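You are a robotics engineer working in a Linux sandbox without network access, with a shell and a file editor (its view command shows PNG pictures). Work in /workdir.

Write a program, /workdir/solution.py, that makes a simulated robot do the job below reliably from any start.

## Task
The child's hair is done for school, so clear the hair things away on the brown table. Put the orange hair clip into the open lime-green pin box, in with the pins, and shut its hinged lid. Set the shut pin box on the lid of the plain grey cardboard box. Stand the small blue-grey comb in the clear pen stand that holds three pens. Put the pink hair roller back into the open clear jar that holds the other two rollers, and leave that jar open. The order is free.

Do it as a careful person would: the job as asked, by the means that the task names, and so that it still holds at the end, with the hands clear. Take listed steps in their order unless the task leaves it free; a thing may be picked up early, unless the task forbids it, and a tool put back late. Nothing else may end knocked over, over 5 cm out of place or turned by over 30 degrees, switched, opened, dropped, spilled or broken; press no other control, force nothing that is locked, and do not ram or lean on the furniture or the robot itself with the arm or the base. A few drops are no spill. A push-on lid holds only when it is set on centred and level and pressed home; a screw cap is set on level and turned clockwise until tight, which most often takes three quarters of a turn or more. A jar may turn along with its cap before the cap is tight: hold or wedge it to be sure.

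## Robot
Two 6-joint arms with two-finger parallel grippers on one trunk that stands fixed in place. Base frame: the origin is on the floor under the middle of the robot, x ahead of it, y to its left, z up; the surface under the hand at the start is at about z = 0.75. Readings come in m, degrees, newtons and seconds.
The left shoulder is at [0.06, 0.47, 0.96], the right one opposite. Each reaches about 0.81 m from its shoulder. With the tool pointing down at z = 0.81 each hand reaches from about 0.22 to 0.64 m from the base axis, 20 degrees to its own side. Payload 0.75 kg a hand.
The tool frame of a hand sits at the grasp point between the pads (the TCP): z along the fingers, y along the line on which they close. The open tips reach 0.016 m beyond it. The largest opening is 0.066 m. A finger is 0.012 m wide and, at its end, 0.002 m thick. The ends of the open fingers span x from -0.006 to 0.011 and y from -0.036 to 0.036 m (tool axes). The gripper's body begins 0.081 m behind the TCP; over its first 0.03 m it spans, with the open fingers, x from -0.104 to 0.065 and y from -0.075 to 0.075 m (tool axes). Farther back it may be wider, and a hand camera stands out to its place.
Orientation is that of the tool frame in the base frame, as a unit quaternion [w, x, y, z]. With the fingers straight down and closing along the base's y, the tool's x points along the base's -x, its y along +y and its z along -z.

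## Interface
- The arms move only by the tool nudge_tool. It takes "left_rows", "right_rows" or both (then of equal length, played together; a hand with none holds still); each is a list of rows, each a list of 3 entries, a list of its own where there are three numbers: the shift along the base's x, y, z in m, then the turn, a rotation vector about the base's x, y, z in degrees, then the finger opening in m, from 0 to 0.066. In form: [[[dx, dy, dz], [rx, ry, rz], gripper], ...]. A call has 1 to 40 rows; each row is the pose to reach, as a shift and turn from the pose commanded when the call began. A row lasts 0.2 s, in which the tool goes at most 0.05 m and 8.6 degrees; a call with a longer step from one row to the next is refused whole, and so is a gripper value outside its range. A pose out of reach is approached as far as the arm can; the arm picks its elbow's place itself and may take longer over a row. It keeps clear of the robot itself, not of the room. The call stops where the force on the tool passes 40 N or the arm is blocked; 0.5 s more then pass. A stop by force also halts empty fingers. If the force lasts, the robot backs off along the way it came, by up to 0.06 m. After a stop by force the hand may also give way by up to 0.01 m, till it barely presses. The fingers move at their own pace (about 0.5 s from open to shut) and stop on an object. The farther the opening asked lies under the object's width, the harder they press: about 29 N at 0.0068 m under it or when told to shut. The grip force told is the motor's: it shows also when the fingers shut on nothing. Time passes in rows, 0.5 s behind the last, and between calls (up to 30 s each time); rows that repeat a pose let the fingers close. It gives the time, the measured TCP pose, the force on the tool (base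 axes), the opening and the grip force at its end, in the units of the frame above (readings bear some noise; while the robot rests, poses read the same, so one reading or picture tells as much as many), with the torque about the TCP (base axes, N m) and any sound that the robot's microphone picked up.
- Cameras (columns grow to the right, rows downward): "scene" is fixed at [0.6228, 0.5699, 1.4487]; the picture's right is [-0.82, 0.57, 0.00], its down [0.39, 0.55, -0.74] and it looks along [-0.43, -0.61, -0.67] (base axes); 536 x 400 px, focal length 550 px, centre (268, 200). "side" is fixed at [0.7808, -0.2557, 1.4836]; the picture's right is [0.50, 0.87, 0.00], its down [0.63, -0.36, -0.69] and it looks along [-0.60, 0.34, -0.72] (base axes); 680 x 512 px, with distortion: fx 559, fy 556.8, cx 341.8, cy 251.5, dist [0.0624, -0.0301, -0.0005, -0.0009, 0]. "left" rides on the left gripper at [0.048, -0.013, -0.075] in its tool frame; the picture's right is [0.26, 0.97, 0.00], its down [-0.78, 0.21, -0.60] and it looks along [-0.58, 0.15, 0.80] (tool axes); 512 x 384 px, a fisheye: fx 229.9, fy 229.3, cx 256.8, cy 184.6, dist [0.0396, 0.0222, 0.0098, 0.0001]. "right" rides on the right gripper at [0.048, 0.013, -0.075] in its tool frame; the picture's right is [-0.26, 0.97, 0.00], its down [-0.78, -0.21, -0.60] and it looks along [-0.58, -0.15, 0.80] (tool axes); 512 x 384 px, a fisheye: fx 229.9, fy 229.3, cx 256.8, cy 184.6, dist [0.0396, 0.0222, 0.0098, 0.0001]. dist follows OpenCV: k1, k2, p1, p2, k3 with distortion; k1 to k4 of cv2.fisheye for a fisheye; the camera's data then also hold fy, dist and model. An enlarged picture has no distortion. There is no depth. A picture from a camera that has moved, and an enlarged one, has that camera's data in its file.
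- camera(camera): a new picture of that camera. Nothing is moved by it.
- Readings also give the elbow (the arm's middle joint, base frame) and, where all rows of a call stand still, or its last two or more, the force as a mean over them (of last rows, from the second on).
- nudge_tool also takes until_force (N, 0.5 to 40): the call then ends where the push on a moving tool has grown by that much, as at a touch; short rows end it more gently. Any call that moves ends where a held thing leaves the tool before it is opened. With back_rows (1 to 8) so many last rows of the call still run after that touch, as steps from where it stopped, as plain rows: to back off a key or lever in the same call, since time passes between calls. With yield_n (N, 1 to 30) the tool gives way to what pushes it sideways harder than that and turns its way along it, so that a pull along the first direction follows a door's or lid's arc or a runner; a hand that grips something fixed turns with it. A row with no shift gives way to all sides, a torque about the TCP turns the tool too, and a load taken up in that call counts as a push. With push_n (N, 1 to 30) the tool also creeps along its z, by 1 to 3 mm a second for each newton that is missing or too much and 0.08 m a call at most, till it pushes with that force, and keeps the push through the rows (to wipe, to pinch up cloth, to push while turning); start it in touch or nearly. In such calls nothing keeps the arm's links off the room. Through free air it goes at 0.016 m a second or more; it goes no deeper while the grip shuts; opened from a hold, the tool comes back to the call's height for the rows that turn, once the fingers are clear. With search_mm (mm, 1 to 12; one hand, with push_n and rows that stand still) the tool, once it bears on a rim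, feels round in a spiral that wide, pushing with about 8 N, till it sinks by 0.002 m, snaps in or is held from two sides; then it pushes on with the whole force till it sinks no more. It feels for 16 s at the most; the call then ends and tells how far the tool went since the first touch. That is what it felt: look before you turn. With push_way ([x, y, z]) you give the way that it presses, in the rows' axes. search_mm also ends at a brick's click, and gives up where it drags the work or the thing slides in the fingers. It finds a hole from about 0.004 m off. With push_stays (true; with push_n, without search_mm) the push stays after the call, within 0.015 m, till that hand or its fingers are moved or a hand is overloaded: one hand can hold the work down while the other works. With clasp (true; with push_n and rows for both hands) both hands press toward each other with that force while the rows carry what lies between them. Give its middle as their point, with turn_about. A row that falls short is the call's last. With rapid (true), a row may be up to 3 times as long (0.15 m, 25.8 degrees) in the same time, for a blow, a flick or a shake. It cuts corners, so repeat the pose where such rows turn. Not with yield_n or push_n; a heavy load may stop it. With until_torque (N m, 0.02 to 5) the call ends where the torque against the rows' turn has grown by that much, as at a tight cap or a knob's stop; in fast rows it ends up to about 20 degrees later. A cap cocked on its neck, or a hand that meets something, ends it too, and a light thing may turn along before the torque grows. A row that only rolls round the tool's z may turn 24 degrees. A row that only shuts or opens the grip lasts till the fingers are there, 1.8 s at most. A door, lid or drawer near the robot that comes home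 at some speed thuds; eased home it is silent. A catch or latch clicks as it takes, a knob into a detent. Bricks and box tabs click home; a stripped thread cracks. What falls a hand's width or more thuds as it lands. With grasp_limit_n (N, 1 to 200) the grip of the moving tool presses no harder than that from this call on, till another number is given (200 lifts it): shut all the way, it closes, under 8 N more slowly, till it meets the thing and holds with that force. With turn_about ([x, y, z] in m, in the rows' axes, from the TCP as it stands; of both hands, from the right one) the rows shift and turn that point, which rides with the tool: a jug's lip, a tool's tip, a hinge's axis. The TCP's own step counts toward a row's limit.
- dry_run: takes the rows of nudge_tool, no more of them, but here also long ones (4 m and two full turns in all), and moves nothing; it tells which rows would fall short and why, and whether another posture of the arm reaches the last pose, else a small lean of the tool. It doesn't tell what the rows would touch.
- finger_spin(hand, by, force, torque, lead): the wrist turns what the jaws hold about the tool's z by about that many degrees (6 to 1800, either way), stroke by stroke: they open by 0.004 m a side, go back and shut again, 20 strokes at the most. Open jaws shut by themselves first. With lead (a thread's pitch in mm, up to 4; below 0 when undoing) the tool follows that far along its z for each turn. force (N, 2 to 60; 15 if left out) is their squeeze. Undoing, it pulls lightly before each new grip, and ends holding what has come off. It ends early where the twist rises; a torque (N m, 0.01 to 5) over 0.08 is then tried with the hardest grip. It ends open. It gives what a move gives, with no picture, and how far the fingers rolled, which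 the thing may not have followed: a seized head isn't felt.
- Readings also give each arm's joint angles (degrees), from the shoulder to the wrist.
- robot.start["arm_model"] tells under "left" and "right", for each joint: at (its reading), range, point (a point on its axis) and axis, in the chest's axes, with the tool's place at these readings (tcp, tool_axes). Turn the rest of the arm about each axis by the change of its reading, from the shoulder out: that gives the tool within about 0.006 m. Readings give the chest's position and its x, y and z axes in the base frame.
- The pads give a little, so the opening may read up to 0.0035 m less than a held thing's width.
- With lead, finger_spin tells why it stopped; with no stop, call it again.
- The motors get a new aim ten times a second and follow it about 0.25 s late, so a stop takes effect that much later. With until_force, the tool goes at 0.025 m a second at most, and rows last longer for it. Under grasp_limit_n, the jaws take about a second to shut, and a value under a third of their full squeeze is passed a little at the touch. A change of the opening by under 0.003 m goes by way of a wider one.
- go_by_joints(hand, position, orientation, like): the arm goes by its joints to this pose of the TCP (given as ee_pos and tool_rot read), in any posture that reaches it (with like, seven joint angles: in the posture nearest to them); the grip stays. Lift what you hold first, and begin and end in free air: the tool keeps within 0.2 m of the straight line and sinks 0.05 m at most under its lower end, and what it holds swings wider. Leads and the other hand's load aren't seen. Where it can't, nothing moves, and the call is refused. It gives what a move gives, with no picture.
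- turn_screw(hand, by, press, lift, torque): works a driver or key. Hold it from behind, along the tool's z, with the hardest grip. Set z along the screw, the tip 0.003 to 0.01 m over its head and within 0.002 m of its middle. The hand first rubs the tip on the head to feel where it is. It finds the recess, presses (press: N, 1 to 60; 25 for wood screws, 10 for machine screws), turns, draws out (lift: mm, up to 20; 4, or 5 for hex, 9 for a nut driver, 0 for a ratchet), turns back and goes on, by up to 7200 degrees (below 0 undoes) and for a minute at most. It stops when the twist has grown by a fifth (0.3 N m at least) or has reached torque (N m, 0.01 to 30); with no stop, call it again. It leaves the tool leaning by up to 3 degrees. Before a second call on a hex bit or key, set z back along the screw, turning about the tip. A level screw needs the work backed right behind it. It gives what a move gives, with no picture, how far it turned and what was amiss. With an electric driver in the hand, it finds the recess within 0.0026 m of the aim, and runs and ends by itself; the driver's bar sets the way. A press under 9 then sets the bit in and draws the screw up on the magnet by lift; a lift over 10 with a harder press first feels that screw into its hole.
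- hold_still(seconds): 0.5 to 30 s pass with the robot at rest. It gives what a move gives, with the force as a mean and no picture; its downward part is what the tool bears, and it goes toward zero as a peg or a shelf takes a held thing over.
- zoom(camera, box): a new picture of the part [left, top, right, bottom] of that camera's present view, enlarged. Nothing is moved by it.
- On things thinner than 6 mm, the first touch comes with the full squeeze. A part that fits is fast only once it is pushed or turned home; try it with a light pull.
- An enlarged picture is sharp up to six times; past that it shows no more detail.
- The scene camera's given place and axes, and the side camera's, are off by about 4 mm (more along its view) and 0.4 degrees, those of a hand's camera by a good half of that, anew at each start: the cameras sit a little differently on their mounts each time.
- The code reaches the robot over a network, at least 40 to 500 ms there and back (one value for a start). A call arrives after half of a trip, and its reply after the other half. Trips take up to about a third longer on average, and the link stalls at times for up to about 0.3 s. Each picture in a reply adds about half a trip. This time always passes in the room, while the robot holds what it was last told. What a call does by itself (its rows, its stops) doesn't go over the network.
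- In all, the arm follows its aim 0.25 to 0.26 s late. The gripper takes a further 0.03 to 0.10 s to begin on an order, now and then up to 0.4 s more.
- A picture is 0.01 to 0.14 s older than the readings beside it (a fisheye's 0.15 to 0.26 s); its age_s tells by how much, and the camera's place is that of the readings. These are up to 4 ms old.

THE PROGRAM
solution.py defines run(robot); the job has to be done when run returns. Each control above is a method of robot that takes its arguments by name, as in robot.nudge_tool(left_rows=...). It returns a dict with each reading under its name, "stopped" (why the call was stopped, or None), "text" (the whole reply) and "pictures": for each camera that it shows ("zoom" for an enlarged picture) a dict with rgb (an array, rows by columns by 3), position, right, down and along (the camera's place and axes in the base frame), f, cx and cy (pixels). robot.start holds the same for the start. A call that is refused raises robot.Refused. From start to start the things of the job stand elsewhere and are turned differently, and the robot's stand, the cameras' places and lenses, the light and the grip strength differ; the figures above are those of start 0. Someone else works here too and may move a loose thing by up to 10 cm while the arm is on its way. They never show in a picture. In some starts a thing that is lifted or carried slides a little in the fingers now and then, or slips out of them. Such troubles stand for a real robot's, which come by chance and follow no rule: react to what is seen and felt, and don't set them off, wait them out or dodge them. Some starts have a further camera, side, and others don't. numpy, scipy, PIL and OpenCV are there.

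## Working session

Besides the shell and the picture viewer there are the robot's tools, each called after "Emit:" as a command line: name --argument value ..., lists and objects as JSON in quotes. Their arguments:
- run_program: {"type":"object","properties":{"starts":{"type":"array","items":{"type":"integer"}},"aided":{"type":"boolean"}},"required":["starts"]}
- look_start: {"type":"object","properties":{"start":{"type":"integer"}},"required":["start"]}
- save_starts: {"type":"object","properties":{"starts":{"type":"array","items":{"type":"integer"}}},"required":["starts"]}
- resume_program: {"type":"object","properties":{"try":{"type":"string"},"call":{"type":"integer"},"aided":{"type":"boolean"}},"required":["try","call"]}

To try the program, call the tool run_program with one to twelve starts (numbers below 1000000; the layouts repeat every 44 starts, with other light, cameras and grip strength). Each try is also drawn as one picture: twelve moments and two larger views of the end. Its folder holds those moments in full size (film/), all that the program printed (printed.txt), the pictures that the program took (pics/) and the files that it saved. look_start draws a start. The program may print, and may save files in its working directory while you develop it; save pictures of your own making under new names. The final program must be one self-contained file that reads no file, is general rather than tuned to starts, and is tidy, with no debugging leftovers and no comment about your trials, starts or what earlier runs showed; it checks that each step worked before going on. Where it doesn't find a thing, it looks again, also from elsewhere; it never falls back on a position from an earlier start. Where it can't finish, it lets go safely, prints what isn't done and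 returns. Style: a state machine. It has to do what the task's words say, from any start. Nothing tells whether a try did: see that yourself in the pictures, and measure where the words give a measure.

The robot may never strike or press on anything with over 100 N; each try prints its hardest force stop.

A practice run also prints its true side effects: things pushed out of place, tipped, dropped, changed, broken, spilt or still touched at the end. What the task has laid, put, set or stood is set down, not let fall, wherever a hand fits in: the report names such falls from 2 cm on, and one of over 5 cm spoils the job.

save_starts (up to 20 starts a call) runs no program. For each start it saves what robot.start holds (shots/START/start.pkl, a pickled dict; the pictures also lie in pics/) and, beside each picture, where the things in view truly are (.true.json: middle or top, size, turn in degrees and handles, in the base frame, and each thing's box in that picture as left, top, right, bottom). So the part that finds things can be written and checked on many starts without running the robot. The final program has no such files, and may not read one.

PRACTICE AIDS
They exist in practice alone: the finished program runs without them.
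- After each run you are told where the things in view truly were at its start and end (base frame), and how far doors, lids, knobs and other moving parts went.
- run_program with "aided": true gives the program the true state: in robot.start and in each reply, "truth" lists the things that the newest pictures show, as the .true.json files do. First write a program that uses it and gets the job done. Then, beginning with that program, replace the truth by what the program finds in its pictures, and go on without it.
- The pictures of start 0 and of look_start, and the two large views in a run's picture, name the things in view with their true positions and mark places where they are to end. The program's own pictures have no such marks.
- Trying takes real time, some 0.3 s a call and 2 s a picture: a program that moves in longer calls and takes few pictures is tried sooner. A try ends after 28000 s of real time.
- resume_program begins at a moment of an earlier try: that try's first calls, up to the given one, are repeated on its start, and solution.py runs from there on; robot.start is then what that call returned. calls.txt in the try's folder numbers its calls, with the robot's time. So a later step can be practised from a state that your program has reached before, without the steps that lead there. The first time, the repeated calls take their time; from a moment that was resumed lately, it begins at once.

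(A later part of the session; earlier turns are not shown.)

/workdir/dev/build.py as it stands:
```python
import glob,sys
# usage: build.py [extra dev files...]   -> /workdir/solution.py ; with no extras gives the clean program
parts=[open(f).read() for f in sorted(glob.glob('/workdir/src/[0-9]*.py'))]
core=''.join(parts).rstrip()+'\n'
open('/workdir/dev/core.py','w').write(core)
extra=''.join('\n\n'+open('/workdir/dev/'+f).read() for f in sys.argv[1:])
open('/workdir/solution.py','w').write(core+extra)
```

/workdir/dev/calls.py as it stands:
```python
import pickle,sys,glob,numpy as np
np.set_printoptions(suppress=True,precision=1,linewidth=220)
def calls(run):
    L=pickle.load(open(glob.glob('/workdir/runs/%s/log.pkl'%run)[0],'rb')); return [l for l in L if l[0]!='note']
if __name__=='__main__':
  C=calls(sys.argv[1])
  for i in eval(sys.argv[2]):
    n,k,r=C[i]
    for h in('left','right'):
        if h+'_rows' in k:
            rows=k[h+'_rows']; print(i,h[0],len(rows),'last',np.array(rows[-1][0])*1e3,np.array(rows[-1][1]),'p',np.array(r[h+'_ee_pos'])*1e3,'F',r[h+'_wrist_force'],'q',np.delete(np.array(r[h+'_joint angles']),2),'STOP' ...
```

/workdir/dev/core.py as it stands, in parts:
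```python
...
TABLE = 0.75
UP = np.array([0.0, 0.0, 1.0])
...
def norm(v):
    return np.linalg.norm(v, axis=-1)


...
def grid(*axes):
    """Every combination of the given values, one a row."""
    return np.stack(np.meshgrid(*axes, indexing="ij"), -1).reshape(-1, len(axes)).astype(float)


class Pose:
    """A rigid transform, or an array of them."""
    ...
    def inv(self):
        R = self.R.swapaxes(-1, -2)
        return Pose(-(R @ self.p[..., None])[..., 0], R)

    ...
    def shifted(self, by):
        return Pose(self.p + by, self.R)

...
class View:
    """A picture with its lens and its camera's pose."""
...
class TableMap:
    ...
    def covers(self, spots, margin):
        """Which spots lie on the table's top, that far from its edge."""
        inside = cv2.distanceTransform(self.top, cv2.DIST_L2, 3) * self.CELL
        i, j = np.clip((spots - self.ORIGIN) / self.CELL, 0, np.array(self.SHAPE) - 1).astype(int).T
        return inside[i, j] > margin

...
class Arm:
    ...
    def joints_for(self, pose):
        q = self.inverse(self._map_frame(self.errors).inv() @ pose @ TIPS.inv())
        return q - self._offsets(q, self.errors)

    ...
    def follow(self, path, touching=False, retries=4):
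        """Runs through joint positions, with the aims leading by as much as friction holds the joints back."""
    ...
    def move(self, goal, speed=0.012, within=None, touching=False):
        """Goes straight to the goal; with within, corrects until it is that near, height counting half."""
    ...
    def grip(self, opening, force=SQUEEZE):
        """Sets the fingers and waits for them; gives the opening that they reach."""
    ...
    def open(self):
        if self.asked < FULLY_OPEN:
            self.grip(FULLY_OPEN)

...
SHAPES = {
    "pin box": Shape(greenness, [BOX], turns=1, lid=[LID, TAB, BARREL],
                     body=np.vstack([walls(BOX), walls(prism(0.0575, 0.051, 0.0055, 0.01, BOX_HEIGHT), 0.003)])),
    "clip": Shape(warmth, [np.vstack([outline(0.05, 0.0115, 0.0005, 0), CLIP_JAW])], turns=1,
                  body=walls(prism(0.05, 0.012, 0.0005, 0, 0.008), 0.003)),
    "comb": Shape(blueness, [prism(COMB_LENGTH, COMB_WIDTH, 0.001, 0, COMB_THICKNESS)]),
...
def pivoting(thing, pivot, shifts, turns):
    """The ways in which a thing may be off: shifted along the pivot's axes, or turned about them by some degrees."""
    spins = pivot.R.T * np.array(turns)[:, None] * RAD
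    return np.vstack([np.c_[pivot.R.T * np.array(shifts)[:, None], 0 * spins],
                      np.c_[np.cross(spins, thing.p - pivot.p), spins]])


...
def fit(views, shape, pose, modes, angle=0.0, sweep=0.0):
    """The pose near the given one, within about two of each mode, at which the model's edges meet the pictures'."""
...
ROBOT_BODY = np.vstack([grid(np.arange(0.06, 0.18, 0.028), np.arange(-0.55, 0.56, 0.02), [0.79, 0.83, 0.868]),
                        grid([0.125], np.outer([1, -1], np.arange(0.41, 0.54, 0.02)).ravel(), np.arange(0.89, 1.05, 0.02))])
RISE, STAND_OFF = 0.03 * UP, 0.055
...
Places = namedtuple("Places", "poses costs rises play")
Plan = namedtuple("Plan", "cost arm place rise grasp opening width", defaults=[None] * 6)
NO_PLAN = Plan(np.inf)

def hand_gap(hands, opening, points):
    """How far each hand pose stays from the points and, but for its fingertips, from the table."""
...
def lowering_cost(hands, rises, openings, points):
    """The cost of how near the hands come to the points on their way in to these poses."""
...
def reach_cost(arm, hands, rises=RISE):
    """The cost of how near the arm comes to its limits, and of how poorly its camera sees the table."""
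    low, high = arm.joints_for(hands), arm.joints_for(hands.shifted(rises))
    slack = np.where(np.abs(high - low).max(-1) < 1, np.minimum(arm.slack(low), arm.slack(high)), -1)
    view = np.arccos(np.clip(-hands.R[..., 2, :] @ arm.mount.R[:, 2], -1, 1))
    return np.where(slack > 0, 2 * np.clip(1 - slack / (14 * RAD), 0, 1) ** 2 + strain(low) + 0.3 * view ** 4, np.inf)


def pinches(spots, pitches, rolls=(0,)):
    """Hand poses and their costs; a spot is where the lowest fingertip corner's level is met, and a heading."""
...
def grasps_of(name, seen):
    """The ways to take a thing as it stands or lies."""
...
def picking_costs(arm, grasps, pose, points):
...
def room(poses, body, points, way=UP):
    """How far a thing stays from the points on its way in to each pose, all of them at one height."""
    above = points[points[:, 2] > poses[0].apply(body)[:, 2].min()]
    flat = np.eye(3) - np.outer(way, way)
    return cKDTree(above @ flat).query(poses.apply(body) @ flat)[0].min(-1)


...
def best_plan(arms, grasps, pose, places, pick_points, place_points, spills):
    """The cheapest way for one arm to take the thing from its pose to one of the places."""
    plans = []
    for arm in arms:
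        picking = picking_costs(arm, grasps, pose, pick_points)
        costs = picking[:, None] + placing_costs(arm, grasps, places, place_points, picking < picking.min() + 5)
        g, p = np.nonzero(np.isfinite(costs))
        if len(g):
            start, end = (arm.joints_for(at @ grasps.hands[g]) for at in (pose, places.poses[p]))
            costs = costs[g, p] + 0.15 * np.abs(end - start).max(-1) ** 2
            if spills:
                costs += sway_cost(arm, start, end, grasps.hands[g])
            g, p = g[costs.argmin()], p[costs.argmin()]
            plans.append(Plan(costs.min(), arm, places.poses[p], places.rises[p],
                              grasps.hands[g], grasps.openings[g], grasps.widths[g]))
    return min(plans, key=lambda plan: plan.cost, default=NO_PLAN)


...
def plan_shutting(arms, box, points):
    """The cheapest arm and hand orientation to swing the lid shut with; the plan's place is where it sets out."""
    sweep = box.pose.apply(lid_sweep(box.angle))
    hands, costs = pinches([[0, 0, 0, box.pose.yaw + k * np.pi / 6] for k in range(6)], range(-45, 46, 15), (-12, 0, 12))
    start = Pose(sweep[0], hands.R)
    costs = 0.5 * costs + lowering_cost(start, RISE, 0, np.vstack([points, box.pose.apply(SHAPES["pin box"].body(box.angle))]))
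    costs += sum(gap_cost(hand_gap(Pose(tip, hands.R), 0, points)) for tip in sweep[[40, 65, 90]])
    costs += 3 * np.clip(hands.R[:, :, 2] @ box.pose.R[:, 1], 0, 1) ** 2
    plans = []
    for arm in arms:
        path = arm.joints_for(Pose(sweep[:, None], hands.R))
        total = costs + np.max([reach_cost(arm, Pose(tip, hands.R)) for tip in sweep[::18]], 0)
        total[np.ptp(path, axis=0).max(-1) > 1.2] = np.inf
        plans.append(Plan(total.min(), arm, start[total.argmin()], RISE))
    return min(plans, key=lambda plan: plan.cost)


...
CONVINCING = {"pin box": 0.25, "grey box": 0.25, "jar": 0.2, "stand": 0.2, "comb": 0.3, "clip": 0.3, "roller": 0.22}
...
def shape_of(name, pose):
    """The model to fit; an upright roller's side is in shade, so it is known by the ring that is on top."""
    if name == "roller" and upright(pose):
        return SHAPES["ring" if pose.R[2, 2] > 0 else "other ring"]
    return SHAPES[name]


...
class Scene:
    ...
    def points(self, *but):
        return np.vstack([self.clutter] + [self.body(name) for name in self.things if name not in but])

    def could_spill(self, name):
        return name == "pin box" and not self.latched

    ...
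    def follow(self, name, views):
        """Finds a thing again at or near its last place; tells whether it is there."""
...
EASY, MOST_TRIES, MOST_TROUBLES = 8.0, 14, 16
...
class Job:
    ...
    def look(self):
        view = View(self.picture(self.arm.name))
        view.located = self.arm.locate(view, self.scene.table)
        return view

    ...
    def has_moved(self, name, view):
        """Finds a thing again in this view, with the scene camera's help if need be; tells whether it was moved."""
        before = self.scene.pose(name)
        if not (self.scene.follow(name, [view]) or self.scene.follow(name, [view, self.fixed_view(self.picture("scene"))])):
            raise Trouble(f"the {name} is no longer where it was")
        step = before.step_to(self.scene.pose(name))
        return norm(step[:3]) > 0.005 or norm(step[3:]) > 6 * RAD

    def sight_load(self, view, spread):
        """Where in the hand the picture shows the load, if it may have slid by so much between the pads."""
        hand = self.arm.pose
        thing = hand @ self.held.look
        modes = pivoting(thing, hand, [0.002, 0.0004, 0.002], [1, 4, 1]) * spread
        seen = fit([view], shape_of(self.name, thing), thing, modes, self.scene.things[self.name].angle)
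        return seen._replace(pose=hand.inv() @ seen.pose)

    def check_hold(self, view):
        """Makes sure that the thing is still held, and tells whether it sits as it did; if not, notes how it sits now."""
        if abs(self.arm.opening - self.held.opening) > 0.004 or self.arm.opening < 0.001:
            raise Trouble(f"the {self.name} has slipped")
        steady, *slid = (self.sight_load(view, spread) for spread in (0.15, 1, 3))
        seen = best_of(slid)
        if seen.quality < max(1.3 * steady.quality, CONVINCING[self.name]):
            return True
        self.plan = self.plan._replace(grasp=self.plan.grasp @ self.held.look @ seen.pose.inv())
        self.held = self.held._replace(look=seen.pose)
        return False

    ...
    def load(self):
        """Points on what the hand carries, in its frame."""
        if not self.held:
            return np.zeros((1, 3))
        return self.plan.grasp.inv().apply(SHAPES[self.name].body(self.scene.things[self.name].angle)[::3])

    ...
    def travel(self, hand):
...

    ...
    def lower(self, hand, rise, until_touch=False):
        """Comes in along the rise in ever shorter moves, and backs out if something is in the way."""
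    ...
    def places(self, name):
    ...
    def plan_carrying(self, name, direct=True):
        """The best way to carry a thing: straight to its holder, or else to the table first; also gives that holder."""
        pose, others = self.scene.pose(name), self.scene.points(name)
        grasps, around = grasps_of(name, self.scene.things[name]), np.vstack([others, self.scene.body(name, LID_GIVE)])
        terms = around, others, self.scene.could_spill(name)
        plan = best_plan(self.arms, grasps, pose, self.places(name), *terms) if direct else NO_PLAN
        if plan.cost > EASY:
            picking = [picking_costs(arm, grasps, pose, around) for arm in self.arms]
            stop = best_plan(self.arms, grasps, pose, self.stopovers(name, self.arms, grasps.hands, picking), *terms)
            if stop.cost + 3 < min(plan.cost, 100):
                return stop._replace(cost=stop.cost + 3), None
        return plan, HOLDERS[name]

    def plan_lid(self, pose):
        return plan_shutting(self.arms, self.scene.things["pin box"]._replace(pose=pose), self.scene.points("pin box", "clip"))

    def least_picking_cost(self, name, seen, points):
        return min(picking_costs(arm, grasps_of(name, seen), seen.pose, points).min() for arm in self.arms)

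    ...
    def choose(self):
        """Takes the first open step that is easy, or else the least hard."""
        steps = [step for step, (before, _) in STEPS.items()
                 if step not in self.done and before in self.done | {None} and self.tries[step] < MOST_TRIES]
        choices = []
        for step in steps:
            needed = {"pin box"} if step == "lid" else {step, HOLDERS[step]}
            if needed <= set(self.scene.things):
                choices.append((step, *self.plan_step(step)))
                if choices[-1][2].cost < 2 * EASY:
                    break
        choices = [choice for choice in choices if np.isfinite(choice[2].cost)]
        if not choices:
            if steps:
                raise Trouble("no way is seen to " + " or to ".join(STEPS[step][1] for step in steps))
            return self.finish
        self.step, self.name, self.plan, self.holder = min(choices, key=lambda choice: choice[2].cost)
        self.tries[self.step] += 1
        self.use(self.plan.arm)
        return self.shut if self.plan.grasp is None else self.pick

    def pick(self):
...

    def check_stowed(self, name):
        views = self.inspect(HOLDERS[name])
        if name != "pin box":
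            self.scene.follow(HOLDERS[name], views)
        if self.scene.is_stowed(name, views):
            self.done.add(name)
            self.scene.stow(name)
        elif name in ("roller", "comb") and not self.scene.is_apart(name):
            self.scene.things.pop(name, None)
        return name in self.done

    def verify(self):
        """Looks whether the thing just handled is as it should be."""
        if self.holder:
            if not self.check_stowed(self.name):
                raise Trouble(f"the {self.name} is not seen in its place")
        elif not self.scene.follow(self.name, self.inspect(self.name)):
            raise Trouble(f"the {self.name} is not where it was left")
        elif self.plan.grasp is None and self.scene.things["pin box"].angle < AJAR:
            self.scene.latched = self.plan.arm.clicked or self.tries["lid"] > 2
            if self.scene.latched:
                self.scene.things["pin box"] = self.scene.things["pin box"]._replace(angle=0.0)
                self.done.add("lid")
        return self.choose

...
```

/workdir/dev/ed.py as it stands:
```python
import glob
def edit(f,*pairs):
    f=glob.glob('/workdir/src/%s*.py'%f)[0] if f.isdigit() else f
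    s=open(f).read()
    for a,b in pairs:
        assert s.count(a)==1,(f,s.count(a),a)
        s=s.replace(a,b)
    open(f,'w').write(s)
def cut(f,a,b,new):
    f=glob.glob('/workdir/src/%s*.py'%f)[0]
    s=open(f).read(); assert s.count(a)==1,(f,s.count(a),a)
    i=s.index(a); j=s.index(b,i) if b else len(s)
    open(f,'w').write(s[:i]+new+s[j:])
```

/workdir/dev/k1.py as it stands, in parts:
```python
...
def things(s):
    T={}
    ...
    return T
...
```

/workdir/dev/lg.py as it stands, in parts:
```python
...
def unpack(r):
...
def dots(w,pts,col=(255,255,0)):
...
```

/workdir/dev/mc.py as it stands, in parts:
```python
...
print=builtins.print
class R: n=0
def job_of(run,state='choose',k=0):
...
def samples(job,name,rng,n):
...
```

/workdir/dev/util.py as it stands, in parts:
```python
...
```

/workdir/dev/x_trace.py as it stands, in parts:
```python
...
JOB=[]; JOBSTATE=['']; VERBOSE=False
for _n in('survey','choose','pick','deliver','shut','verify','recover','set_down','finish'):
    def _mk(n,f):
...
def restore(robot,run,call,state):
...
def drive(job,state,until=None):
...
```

View /workdir/v/a.png

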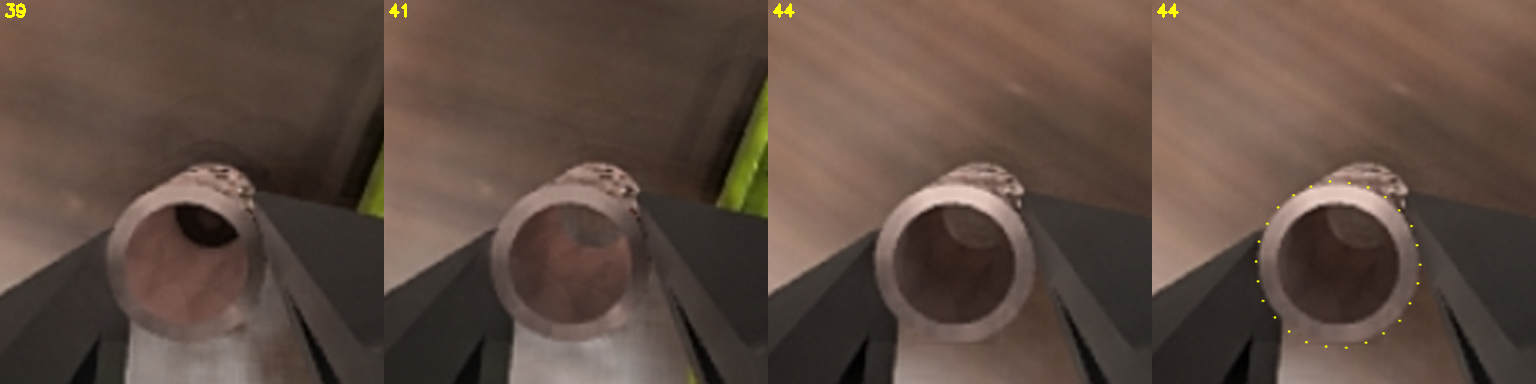

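```bash
cd /workdir/dev; cat > /tmp/e.py <<'EOF'
import sys; sys.path.insert(0,'/workdir/dev')
from ed import *
edit('60',("""Plan = namedtuple("Plan", "cost arm place rise grasp opening width", defaults=[None] * 6)
""","""# A way to handle a thing, with the state that sets about it.
Plan = namedtuple("Plan", "cost state arm place rise grasp opening width", defaults=[None] * 7)
"""),
("""            plans.append(Plan(costs.min(), arm, places.poses[p], places.rises[p],""","""            plans.append(Plan(costs.min(), "pick", arm, places.poses[p], places.rises[p],"""),
("""        plans.append(Plan(total.min(), arm, start[total.argmin()], RISE))
    return min(plans, key=lambda plan: plan.cost)
""","""        plans.append(Plan(total.min(), "shut", arm, start[total.argmin()], RISE))
    return min(plans, key=lambda plan: plan.cost)


def plan_dragging(arms, name, seen, shifts, points):
    \"\"\"The cheapest way to slide a thing under the closed fingertips, by one of the shifts, to where it can be taken.\"\"\"
    pose, body, grasps = seen.pose, SHAPES[name].body(), grasps_of(name, seen)
    gaps = [room(pose.shifted(share * shifts), body, points[points[:, 2] < TABLE + 0.039]) for share in np.linspace(0, 1, 5)]
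    shifts = shifts[np.min(gaps, 0) > np.minimum(gaps[0] - 0.002, 0.006)]
    onward = [30 * norm(shift) + min(picking_costs(arm, grasps, pose.shifted(shift), points).min() for arm in arms)
              for shift in shifts]
    top = pose.p + body[:, 2].max() * UP
    hands, costs = pinches([[*top, k * np.pi / 6] for k in range(6)], range(-60, 61, 10))
    plans = []
    for index, arm in itertools.product(np.argsort(onward)[:6], arms):
        along = [hands.shifted(share * shifts[index]) for share in (0, 0.5, 1)]
        total = onward[index] + costs + np.max([reach_cost(arm, at) + lowering_cost(at, RISE, 0, points) for at in along], 0)
        plans.append(Plan(total.min(), "drag", arm, pose.shifted(shifts[index]), RISE, pose.inv() @ hands[total.argmin()]))
    return min(plans, key=lambda plan: plan.cost, default=NO_PLAN)
"""))
edit('80',("""        modes = pivoting(thing, hand, [0.002, 0.0004, 0.002], [1, 4, 1]) * spread
        seen = fit([view], shape_of(self.name, thing), thing, modes, self.scene.things[self.name].angle)
""","""        shape = shape_of(self.name, thing)
        modes = pivoting(thing, hand, [0.002, 0.0004, 0.002], [1, 4 if shape.solids else 1, 1]) * spread
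        seen = fit([view], shape, thing, modes, self.scene.things[self.name].angle)
"""),
("max(1.3 * steady.quality, CONVINCING[self.name])","max(1.3 * steady.quality, steady.quality + 0.08, CONVINCING[self.name])"),
("""                return stop._replace(cost=stop.cost + 3), None
""","""                return stop._replace(cost=stop.cost + 3), None
            if np.isinf(picking).all() and name != "roller" and not self.scene.could_spill(name):
                shifts = grid(*[np.arange(-0.08, 0.081, 0.02)] * 2, [0])
                shifts = shifts[self.scene.table.covers((pose.p + shifts)[:, :2], 0.04)]
                drag = plan_dragging(self.arms, name, self.scene.things[name], shifts, others)
                return drag._replace(cost=drag.cost + 2 * EASY), None
"""),
("""straight to its holder, or else to the table first; also gives that holder.""","""straight to its holder, or else over the table first; also gives that holder."""),
("        return self.shut if self.plan.grasp is None else self.pick\n","        return getattr(self, self.plan.state)\n"),
("""        elif self.plan.grasp is None and self.scene""","""        elif self.plan.state == "shut" and self.scene"""),
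("""    def check_stowed(self, name):
""","""    def drag(self):
        \"\"\"Presses lightly on a thing that no grasp reaches, and slides it to where one does.\"\"\"
        arm, scene, plan = self.arm, self.scene, self.plan
        arm.grip(0.002)
        self.travel((scene.pose(self.name) @ plan.grasp).shifted(2 * RISE))
        if self.has_moved(self.name, self.look()):
            return self.choose
        self.lower(scene.pose(self.name) @ plan.grasp, RISE, until_touch=True)
        way = np.linspace(0, plan.place.p - scene.pose(self.name).p, 25)
        arm.follow(arm.joints_for(arm.pose.shifted(way - 0.002 * UP)), touching=True)
        arm.move(arm.pose.shifted(RISE), 0.006)
        scene.things[self.name] = scene.things[self.name]._replace(pose=plan.place)
        return self.verify

    def check_stowed(self, name):
"""))
EOF
python3 /tmp/e.py; sed -i "s/'deliver','shut','verify'/'deliver','shut','drag','verify'/" x_trace.py; python3 build.py x_trace.py rec.py; cat > mc2.py <<'EOF'
from mc import *
import time
rng=np.random.default_rng(0); A={}
for d in sorted(glob.glob('/workdir/runs/03[89]*')):
    run=d.split('/')[-1]
    try: job=job_of(run)
    except Exception as e: continue
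    out=run
    for name in('comb','clip','pin box'):
        pts=job.scene.points(name); keep=job.scene.things[name]; job.scene.latched=name=='pin box'; out+=' | '+name
        for s in [s for s in samples(job,name,rng,25) if np.isinf(job.least_picking_cost(name,s,pts))][:4]:
            job.scene.things[name]=s; t=time.time(); p,h=job.plan_carrying(name)
            out+=' %.0f'%p.cost+(str(((p.place.p-s.pose.p)[:2]*100).round().astype(int)) if np.isfinite(p.cost) else '@%s'%(s.pose.p[:2]*1e3).round().astype(int))+'%.0fs'%(time.time()-t)
        job.scene.things[name]=keep
    print(out,flush=True)
EOF
OMP_NUM_THREADS=1 timeout 560 python3 mc2.py
```

```text
038_start12 | comb 18[4 0]4s | clip | pin box
038_start27 | comb | clip | pin box 19[-4 -8]1s
038_start33 | comb | clip inf@[617 -92]2s | pin box 20[-4 -2]1s 21[-6 -6]1s 20[-8  4]1s 18[-4 -2]1s
038_start9 | comb | clip | pin box
039_start60 | comb 18[4 0]4s 18[4 2]3s 18[4 0]3s | clip | pin box 18[ 4 -2]1s
039_start61 | comb 18[4 0]4s 17[2 0]4s 18[4 0]4s | clip | pin box 18[-4  0]2s 26[-8 -8]1s 20[-6  0]1s 18[-2 -2]1s
039_start63 | comb | clip | pin box 22[-8  0]2s inf@[ 701 -211]1s 23[-6 -2]1s 20[-6  0]2s
039_start64 | comb 18[-2 -2]4s | clip 20[-6 -2]3s 21[-6 -4]3s | pin box 18[ 2 -6]1s 18[-2 -6]1s 20[-8 -8]1s 19[ 2 -6]1s
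039_start65 | comb 18[ 4 -2]4s | clip | pin box
039_start68 | comb | clip 21[-8 -2]2s inf@[ 721 -132]2s 22[-6 -4]2s inf@[ 705 -166]2s | pin box 22[-8 -8]1s 18[-4  0]1s 18[-2 -4]2s 19[-4 -6]1s
039_start74 | comb 17[2 0]4s | clip | pin box 20[-4 -6]1s inf@[578 -76]1s 19[-4 -6]1s 20[-4 -6]1s
```

```bash
cd /workdir/dev; ls ../runs/039_start74/snap13* ../runs/039_start74/snap14*; cat > x_res.py <<'EOF'
def run(robot):
    job=restore(robot,'039_start74',139,'choose'); job.done|={'clip','lid','pin box'}
    drive(job,job.choose,lambda j,s:'comb' in j.done)
STOP_AT=5
EOF
python3 build.py x_trace.py x_res.py rec.py
```

```text
../runs/039_start74/snap139_choose.pkl
../runs/039_start74/snap139_pick.pklls: cannot access '../runs/039_start74/snap14*': No such file or directory
```

Emit:
resume_program --try "039_start74" --call 139 --aided true

```text
start 74: the program ran to its end; ended at 916 s after 237 calls; force stops 0; side effects: none; picture: runs/040_start74/film.png
truly, at the start (base frame, m): orange hair clip middle [0.514, -0.185, 0.751], turned -101.0 degrees; pin box middle [0.578, -0.092, 0.76], turned 131.0 degrees; pin box lid middle [0.548, -0.117, 0.799], turned to 101.1 degrees (shut 0.0, open 115.0); gift box lid middle [0.566, 0.127, 0.811], turned -45.0 degrees; fine comb middle [0.248, 0.036, 0.751], turned -45.0 degrees; pen stand middle [0.346, 0.177, 0.788], turned -45.0 degrees; hair roller middle [0.521, -0.06, 0.78], turned -30.0 degrees; roller jar middle [0.424, 0.071, 0.794], turned -45.0 degrees; pen middle [0.337, 0.176, 0.812], turned -42.0 degrees; pen middle [0.36, 0.153, 0.811], turned -46.0 degrees; pen middle [0.345, 0.192, 0.808], turned -44.0 degrees; hair roller middle [0.409, 0.075, 0.784], turned -100.0 degrees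; hair roller middle [0.435, 0.081, 0.784], turned -100.0 degrees; charging plug middle [0.409, 0.261, 0.753], turned -174.0 degrees; gift box middle [0.566, 0.127, 0.779], turned -45.0 degrees; phone middle [0.384, 0.388, 0.754], turned -174.0 degrees
truly, at the end (base frame, m): orange hair clip middle [0.514, -0.185, 0.751], turned -101.0 degrees; pin box middle [0.592, -0.078, 0.76], turned 130.0 degrees; pin box lid middle [0.593, -0.077, 0.774], turned to -0.0 degrees (shut 0.0, open 115.0); gift box lid middle [0.566, 0.127, 0.811], turned -45.0 degrees; fine comb middle [0.341, 0.161, 0.801], turned 135.0 degrees; pen stand middle [0.346, 0.177, 0.788], turned -45.0 degrees; hair roller middle [0.427, 0.06, 0.784], turned -13.0 degrees; roller jar middle [0.424, 0.071, 0.794], turned -45.0 degrees; pen middle [0.338, 0.177, 0.813], turned -43.0 degrees; pen middle [0.361, 0.152, 0.811], turned -42.0 degrees; pen middle [0.345, 0.192, 0.808], turned -44.0 degrees; hair roller middle [0.409, 0.075, 0.784], turned -99.0 degrees; hair roller middle [0.435, 0.082, 0.784], turned -99.0 degrees; charging plug middle [0.409, 0.261, 0.753], turned -174.0 degrees; phone middle [0.384, 0.388, 0.754], turned -174.0 degrees; gift box middle [0.566, 0.127, 0.779], turned -45.0 degrees
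truly, parts that move: pin box lid turns from 0 (shut) to 115 (open) degrees: 101.1 at the start, -0 to 101.1 on the way, -0 at the end; orange hair clip jaw turns from 0 (shut) to 26 (open) degrees: -0 at the start, -0 to -0 on the way, -0 at the end; radio tuning knob turns from 0 (shut) to 270 (open) degrees: 0 at the start, 0 to 0 on the way, 0 at the end; trinket box lid turns from 0 (shut) to 105 (open) degrees: -0 at the start, -0 to -0 on the way, -0 at the end; card wallet flap turns from 0 (shut) to 170 (open) degrees: -0 at the start, -0 to -0 on the way, -0 at the end
```

```bash
cd /workdir/dev; cut -c1-190 ../runs/040_start74/out.txt
```

```text
== choose comb call 139
  plan comb comb -> None left 19.3 (188,88,6) tilt 40 az 150 cam up => (248,68,6) tilt 40 az 150 cam up
== drag comb call 139
  follow comb #142 LOST [0. 0.] 0.0° q0.54 
  follow comb #143 LOST [0. 0.] 0.0° q0.54 
Trouble: the comb is no longer where it was
== recover comb call 143
== survey comb call 144
  follow grey box #163  [0.1 0.1] 0.0° q0.51 
  follow jar #163  [ 0.7 -1. ] 0.0° q0.47 
  follow stand #163  [-1.   0.7] 0.5° q0.40 
  follow comb #163  [-0.9  0.1] 0.3° q0.45 
   pin box (580,-99) 131° q0.46 | grey box (568,121) 45° q0.51 | jar (427,64) 0° q0.47 | stand (348,170) 46° q0.40 | comb (187,88) 98° q0.45 | clip (516,-191) 80° q0.69
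== choose comb call 163
  plan lid pin box -> None right 0.7 (533,-140,55) tilt 45 az 11 cam up
== shut pin box call 163
  follow pin box #166  [-0.6 -0.1] 0.1° q0.53 lid 100.6
  lowered #171 err [ 0.  -0.4  0.1] 0.2°
   >> #171-172 pin box [11. 10.  0.] yaw 131.0 131.0 tilt 0
   >> #172-173 pin box [4. 4. 0.] yaw 131.0 130.0 tilt 0
   ~~ 175 heard click
== verify pin box call 176
  follow pin box #182  [15.9 15. ] -0.9° q0.45 lid -0.8
== choose pin box call 182
  plan comb comb -> None left 20.8 (187,88,6) tilt 40 az 150 cam dn => (267,68,6) tilt 40 az 150 cam dn
== drag comb call 183
  follow comb #187  [-0.5 -0.5] 0.1° q0.51 
   !! short 188 row 1 (row 1: the arm would meet the robot's body; short by 0.006 m and 0.0 degrees)
   !! short 189 row 1 (row 1: the arm would meet the robot's body; short by 0.01 m and 0.0 degrees)
Trouble: something is in the hand's way
== recover comb call 189
== survey comb call 190
  follow grey box #210  [ 0.2 -0. ] -0.3° q0.52 
  follow jar #210  [-0.6 -0. ] 0.0° q0.43 
  follow stand #210  [ 0.8 -0.5] -0.6° q0.41 
  follow comb #210  [ 1.5 -0.2] 0.0° q0.56 
   pin box (595,-84) 130° q0.45 | grey box (568,121) 45° q0.52 | jar (426,64) 0° q0.43 | stand (349,169) 45° q0.41 | comb (188,87) 98° q0.56 | clip (516,-191) 80° q0.69
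== choose comb call 210
  plan comb comb -> None left 19.6 (188,87,6) tilt 40 az 150 cam up => (248,67,6) tilt 40 az 150 cam up
== drag comb call 210
  follow comb #213 LOST [0. 0.] 0.0° q0.56 
  follow comb #214 LOST [0. 0.] 0.0° q0.56 
Trouble: the comb is no longer where it was
== recover comb call 214
== survey comb call 215
  follow grey box #234  [-0.5 -0.2] 0.1° q0.51 
  follow jar #234  [ 1.  -0.3] 0.0° q0.47 
  follow stand #234  [-0.6  0. ] -0.1° q0.38 
  follow comb #234  [-0.7  0.2] -0.4° q0.43 
   pin box (595,-84) 130° q0.45 | grey box (567,120) 45° q0.51 | jar (427,63) 0° q0.47 | stand (348,169) 45° q0.38 | comb (188,88) 98° q0.43 | clip (516,-191) 80° q0.69
== choose comb call 234
  plan comb comb -> None left 22.8 (188,88,6) tilt 30 az 180 cam dn => (268,48,6) tilt 30 az 180 cam dn
== drag comb call 234
  look 238 True 0.50
  follow comb #238  [ 1.  -1.3] 0.9° q0.38 
  touch #246 True z 5.3 F 11.9
  lowered #246 err [-0.5  0.2 -0.3] 0.2°
   >> #246-247 fine comb [ 70. -49.   0.] yaw 9.0 9.0 tilt 90
== verify comb call 248
  follow comb #254  [-9.5 -7.1] 0.9° q0.40 
== choose comb call 254
  plan comb comb -> None left 8.1 (264,3,1) tilt 15 az -81 cam up => (267,59,2) tilt 15 az 150 cam up
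== pick comb call 254
  follow comb #257  [ 0.5 -3. ] 0.4° q0.52 
  follow comb #261  [-0.2  0.1] -0.5° q0.59 
  touch #265 True z 1.5 F 11.2
  lowered #265 err [-0.3  2.5  0.2] 0.2°
  grip #267 28.1 z 1.6
== deliver comb call 269
  hold #270  28.1 q 0.52 0.52 0.35 [-0.2  0.1  0.5] -0.5°
  placing None (270,57,2) tilt 15 az 151 cam up 2.6s
  hold #274  28.1 q 0.43 0.51 0.45 [-0.8  0.6  1.6] 4.1°
  touch #278 True z 1.7 F 10.9
  lowered #278 err [-0.1 -0.2 -0.5] 0.3°
== verify comb call 282
  follow comb #288  [ 0.2 -0.3] 0.0° q0.47 
== choose comb call 288
  plan comb comb -> stand left 3.2 (267,58,1) tilt 10 az -30 cam dn => (345,153,107) tilt 70 az 45 cam up
== pick comb call 288
  follow comb #291  [ 0.4 -0.2] -0.2° q0.60 
  follow comb #295  [ 0.1 -0.2] 0.1° q0.63 
  touch #299 True z 0.7 F 9.4
  lowered #299 err [-0.5  2.8 -0.2] 0.5°
  grip #301 28.2 z 0.8
== deliver comb call 303
  hold #304  28.2 q 0.55 0.54 0.46 [0.1 0.2 0.6] -0.8°
  placing stand (344,155,110) tilt 70 az 45 cam up rel [-19.   -9.   69.8] 0.9s
   !! stopped 305 stopped in row 9 (left hand): the held thing left the tool; the commanded p e91
Trouble: the left arm stopped: stopped in row 9 (left hand): the held thing left the tool; the commanded pose is now the measured one
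== recover comb call 305
  grip #306 0.3 z 126.1
== survey comb call 307
  follow grey box #326  [ 0.5 -0. ] 0.1° q0.52 
  follow jar #326  [-0.4  0.3] 0.0° q0.44 
  follow stand #326  [0.6 0.3] 0.0° q0.40 
  follow comb #326  [-59.5 -12.1] -9.6° q0.55 
   pin box (595,-84) 130° q0.45 | grey box (568,120) 45° q0.52 | jar (427,64) 0° q0.44 | stand (349,170) 45° q0.40 | comb (242,26) -41° q0.55 | clip (516,-191) 80° q0.69
== choose comb call 326
  plan comb comb -> stand left 3.4 (271,1,1) tilt 15 az 139 cam dn => (346,153,107) tilt 65 az 45 cam up
== pick comb call 326
  follow comb #330  [ 0.2 -0.3] -0.2° q0.63 
   >> #332-333 fine comb [40. 34.  0.] yaw 49.0 31.0 tilt 90
  follow comb #334  [39.5 33.8] -18.7° q0.54 
== choose comb call 335
  plan comb comb -> stand right 3.4 (301,27,1) tilt 15 az 120 cam dn => (346,153,107) tilt 65 az 45 cam up
== pick comb call 337
  follow comb #341  [-0.3  0.2] 0.3° q0.63 
  follow comb #345  [-0.1 -0.1] 0.0° q0.64 
  touch #349 True z 1.8 F 10.2
  lowered #349 err [ 1.3 -0.9  0.5] 0.2°
  grip #351 28.4 z 1.9
== deliver comb call 353
  hold #354  28.0 q 0.66 0.66 0.37 [-0.3 -0.1  0.7] -0.4°
  placing stand (345,154,109) tilt 65 az 45 cam up rel [-19.   -9.   69.8] 0.8s
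  hold #358  28.0 q 0.62 0.62 0.47 [ 0.3  0.2 -0.2] 0.5°
  confirm stand True [-0.3  0.8] q0.61
  placing stand (345,155,109) tilt 65 az 45 cam up rel [-19.   -9.   69.8] 0.9s
  lowered #364 err [0.1 1.9 0.6] 0.5°
== verify comb call 368
  follow stand #376  [-0.3 -0.1] 0.2° q0.39 
  stowed comb True
real 557 s, cpu 71 s, calls 238
```

```bash
cd /workdir/dev; python3 - <<'EOF' 2>&1 | tail -12
import glob,shutil
print(sorted(glob.glob('/workdir/runs/040_start74/pics/*'))[:6])
from calls import *
from lg import unpack
import cv2
C=calls('040_start74'); ims=[]
for n in (142,187,238):
    r=unpack(C[n-139][2]); ims.append(list(r['pictures'].values())[0]['rgb'])
cv2.imwrite('/workdir/v/a.png',np.hstack(ims)[...,::-1])
from mc import *
for call in (139,183,234):
    job=S.restore(R(),'040_start74',call,'drag'); H=job.scene.pose('comb')@job.plan.grasp
    print(call,[float(hand_gap(H.shifted(h*UP),0.002,ROBOT_BODY).round(3)) for h in (0,0.02,0.04,0.06)])
EOF
python3 calls.py 040_start74 'range(47,51)' | cut -c1-200
```

```text
['/workdir/runs/040_start74/pics/170_left.json', '/workdir/runs/040_start74/pics/170_left.png', '/workdir/runs/040_start74/pics/173_left.json', '/workdir/runs/040_start74/pics/173_left.png', '/workdir/runs/040_start74/pics/174_scene.json', '/workdir/runs/040_start74/pics/174_scene.png']
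139 [0.009, 0.012, 0.014, 0.015]
183 [0.015, 0.008, 0.014, 0.014]
234 [0.013, 0.013, 0.013, 0.013]
47 l 20 last [-140.3 -180.8 -145.7] [-34.3  20.8 -87.3] p [193.4  84.2 830.8] F [4.1, -3.2, 5.3] q [  59.6   42.9   78.8   23.7   92.2 -153.5] 
49 l 4 last [ -6.2  -0.4 -19.9] [ 0.6 -1.1  0.2] p [192.9  84.5 829.6] F [2.7, -2.4, 4.9] q [  59.6   42.9   79.    23.7   92.1 -153.5] 
50 l 3 last [ -6.4  -0.1 -28.2] [ 0.1 -0.9 -0.1] p [192.7  84.7 829.4] F [1.2, -2.4, 4.8] q [  59.6   42.9   79.    23.7   92.1 -153.5] 
```

View /workdir/v/a.png

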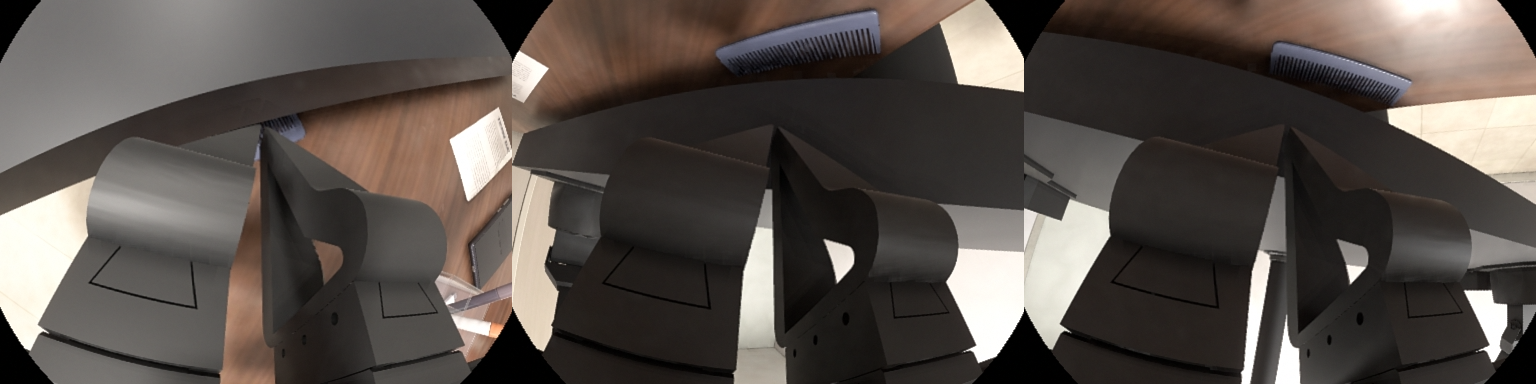

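```bash
cd /workdir/dev; python3 - <<'EOF' 2>&1 | tail -12
from calls import *
from lg import *
L=pickle.load(open('/workdir/runs/040_start74/log.pkl','rb')); C=[l for l in L if l[0]!='note']; N={l[2]['n']:l[2] for l in L if l[0]=='note' and l[1]=='view'}
ims=[]
for n in (142,187,238):
    r=unpack(C[n-139][2]); v=View(list(r['pictures'].values())[0]); v.pose=Pose(*N[n]['pose']); v.rgb=(255*(v.rgb/255.)**0.6).astype(np.uint8); print(v.pose.p)
    ys=np.arange(-0.2,0.4,0.004)
    for x,z,c in((0.172,0.79,(255,0,0)),(0.172,0.868,(255,255,0)),(0.16,0.83,(0,255,0)),(0.16,0.86,(0,255,255))):
        dots(v,grid([x],ys,[z]),c)
    ims.append(v.rgb)
cv2.imwrite('/workdir/v/a.png',np.hstack(ims)[...,::-1])
EOF
```

```text
[0.21 0.06 0.91]
[0.28 0.05 0.86]
[0.28 0.14 0.88]
```

View /workdir/v/a.png

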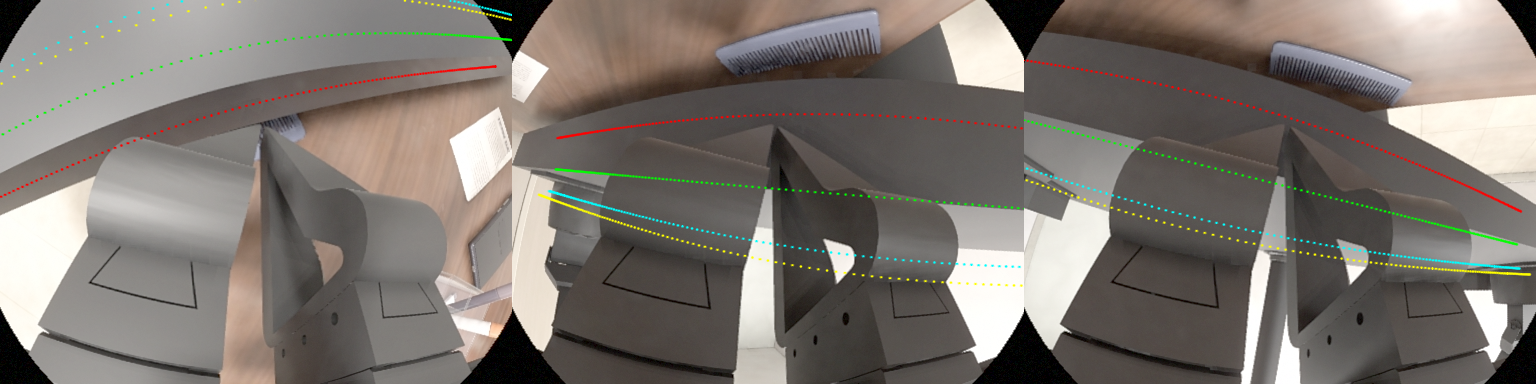

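```bash
cd /workdir/dev; cat > pc.py <<'EOF'
from mc import *
out=[]
for d in sorted(glob.glob('/workdir/runs/03[4589]*')):
    run=d.split('/')[-1]
    try: job=job_of(run)
    except Exception as e: continue
    sc=job.scene; row=[]
    extra=grid([0.185],np.arange(-0.55,0.56,0.01),[0.79,0.81,0.833])
    for name in('roller','comb','clip','pin box'):
        if sc.pose(name).p[0]<0.34:
            pts=sc.points(name); a,b=(job.least_picking_cost(name,sc.things[name],p) for p in (pts,np.vstack([pts,extra])))
            if abs(a-b)>0.05: row.append('%s %.1f>%.1f'%(name,a,b))
    print(run,row) if row else None
EOF
OMP_NUM_THREADS=1 python3 pc.py; cat > /tmp/e.py <<'EOF'
import sys; sys.path.insert(0,'/workdir/dev')
from ed import *
edit('60',("""                        grid([0.125], np.outer""","""                        grid([0.185], np.arange(-0.55, 0.56, 0.01), [0.79, 0.81, 0.833]),
                        grid([0.125], np.outer"""),
("""    plans = []
    for index, arm in itertools.product(np.argsort(onward)[:6], arms):
        along = [hands.shifted(share * shifts[index]) for share in (0, 0.5, 1)]
        total = onward[index] + costs + np.max([reach_cost(arm, at) + lowering_cost(at, RISE, 0, points) for at in along], 0)
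        plans.append(Plan(total.min(), "drag", arm, pose.shifted(shifts[index]), RISE, pose.inv() @ hands[total.argmin()]))
""","""    plans, rises = [], -STAND_OFF * hands.R[:, :, 2]
    for index, arm in itertools.product(np.argsort(onward)[:6], arms):
        total = costs + np.max([reach_cost(arm, at, rises) + lowering_cost(at, rises, 0, points)
                                for at in (hands.shifted(share * shifts[index]) for share in (0, 0.5, 1))], 0)
        plans.append(Plan(total.min() + onward[index], "drag", arm, pose.shifted(shifts[index]),
                          rises[total.argmin()], pose.inv() @ hands[total.argmin()]))
"""))
edit('80',("""plan.grasp).shifted(2 * RISE))
        if self.has_moved(self.name, self.look()):
            return self.choose
        self.lower(scene.pose(self.name) @ plan.grasp, RISE, until_touch=True)""","""plan.grasp).shifted(plan.rise))
        if self.has_moved(self.name, self.look()):
            return self.choose
        self.lower(scene.pose(self.name) @ plan.grasp, plan.rise, until_touch=True)"""),
("""touching=True)
        arm.move(arm.pose.shifted(RISE), 0.006)
        scene.things""","""touching=True)
        arm.move(arm.pose.shifted(plan.rise), 0.006)
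        scene.things"""))
EOF
python3 /tmp/e.py; cat > x_res.py <<'EOF'
def run(robot):
    job=restore(robot,'039_start74',139,'choose'); job.done|={'clip','lid','pin box'}; job.scene.clutter=np.vstack([job.scene.clutter,ROBOT_BODY])
    drive(job,job.choose,lambda j,s:j.plan and j.plan.state=='pick')
STOP_AT=3
EOF
python3 build.py x_trace.py x_res.py rec.py
```

```text
034_start28 ['comb 0.3>0.5']
035_start40 ['clip 0.3>0.5']
035_start42 ['clip 0.2>0.3']
039_start61 ['comb 0.2>0.3']
039_start74 ['comb 0.2>0.3']
```

Emit:
resume_program --try "039_start74" --call 139 --aided true

```text
start 74: the program ran to its end; ended at 370 s after 20 calls; force stops 0; side effects: none; picture: runs/041_start74/film.png
truly, at the start (base frame, m): orange hair clip middle [0.514, -0.185, 0.751], turned -101.0 degrees; pin box middle [0.578, -0.092, 0.76], turned 131.0 degrees; pin box lid middle [0.548, -0.117, 0.799], turned to 101.1 degrees (shut 0.0, open 115.0); gift box lid middle [0.566, 0.127, 0.811], turned -45.0 degrees; fine comb middle [0.248, 0.036, 0.751], turned -45.0 degrees; pen stand middle [0.346, 0.177, 0.788], turned -45.0 degrees; hair roller middle [0.521, -0.06, 0.78], turned -30.0 degrees; roller jar middle [0.424, 0.071, 0.794], turned -45.0 degrees; pen middle [0.337, 0.176, 0.812], turned -42.0 degrees; pen middle [0.36, 0.153, 0.811], turned -46.0 degrees; pen middle [0.345, 0.192, 0.808], turned -44.0 degrees; hair roller middle [0.409, 0.075, 0.784], turned -100.0 degrees; hair roller middle [0.435, 0.081, 0.784], turned -100.0 degrees; charging plug middle [0.409, 0.261, 0.753], turned -174.0 degrees; gift box middle [0.566, 0.127, 0.779], turned -45.0 degrees; phone middle [0.384, 0.388, 0.754], turned -174.0 degrees
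truly, at the end (base frame, m): orange hair clip middle [0.514, -0.185, 0.751], turned -101.0 degrees; pin box middle [0.578, -0.092, 0.76], turned 131.0 degrees; pin box lid middle [0.548, -0.117, 0.799], turned to 101.1 degrees (shut 0.0, open 115.0); gift box lid middle [0.566, 0.127, 0.811], turned -45.0 degrees; fine comb middle [0.253, 0.074, 0.751], turned 21.0 degrees; pen stand middle [0.346, 0.177, 0.788], turned -45.0 degrees; hair roller middle [0.427, 0.06, 0.784], turned -13.0 degrees; roller jar middle [0.424, 0.071, 0.794], turned -45.0 degrees; folded notice middle [0.269, 0.401, 0.765], its own corners [[0.234, 0.317, 0.75], [0.26, 0.32, 0.807], [0.244, 0.479, 0.807], [0.218, 0.476, 0.75]], 53% lying open; phone middle [0.384, 0.388, 0.754], turned -174.0 degrees; pen middle [0.345, 0.192, 0.808], turned -44.0 degrees; charging plug middle [0.409, 0.261, 0.753], turned -174.0 degrees; pen middle [0.337, 0.176, 0.812], turned -42.0 degrees; pen middle [0.36, 0.153, 0.811], turned -46.0 degrees; radio tuning knob middle [0.627, 0.407, 0.777], turned to 0.0 degrees (shut 0.0, open 270.0); trinket box lid middle [0.692, 0.5, 0.904], turned to -0.0 degrees (shut 0.0, open 105.0)
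truly, parts that move: pin box lid turns from 0 (shut) to 115 (open) degrees: 101.1 at the start, 101.1 to 101.1 on the way, 101.1 at the end; radio tuning knob turns from 0 (shut) to 270 (open) degrees: 0 at the start, 0 to 0 on the way, 0 at the end; trinket box lid turns from 0 (shut) to 105 (open) degrees: -0 at the start, -0 to -0 on the way, -0 at the end
```

```bash
cut -c1-190 /workdir/runs/041_start74/out.txt
```

```text
== choose comb call 139
  plan comb comb -> None left 21.4 (188,88,6) tilt 30 az 180 cam dn => (268,28,6) tilt 30 az 180 cam dn
== drag comb call 139
  follow comb #143  [-3.5 -0.1] 1.2° q0.43 
  touch #150 True z 6.0 F 11.3
  lowered #150 err [ 0.9 -1.7  0.4] 0.5°
   >> #150-151 fine comb [ 68. -22.   0.] yaw 8.0 20.0 tilt 90
== verify comb call 152
  follow comb #158  [-13.   38.7] 13.2° q0.52 
== choose comb call 158
  plan comb comb -> stand right 3.4 (269,31,2) tilt 25 az 111 cam dn => (345,152,108) tilt 55 az 45 cam up
real 43 s, cpu 6 s, calls 21
```

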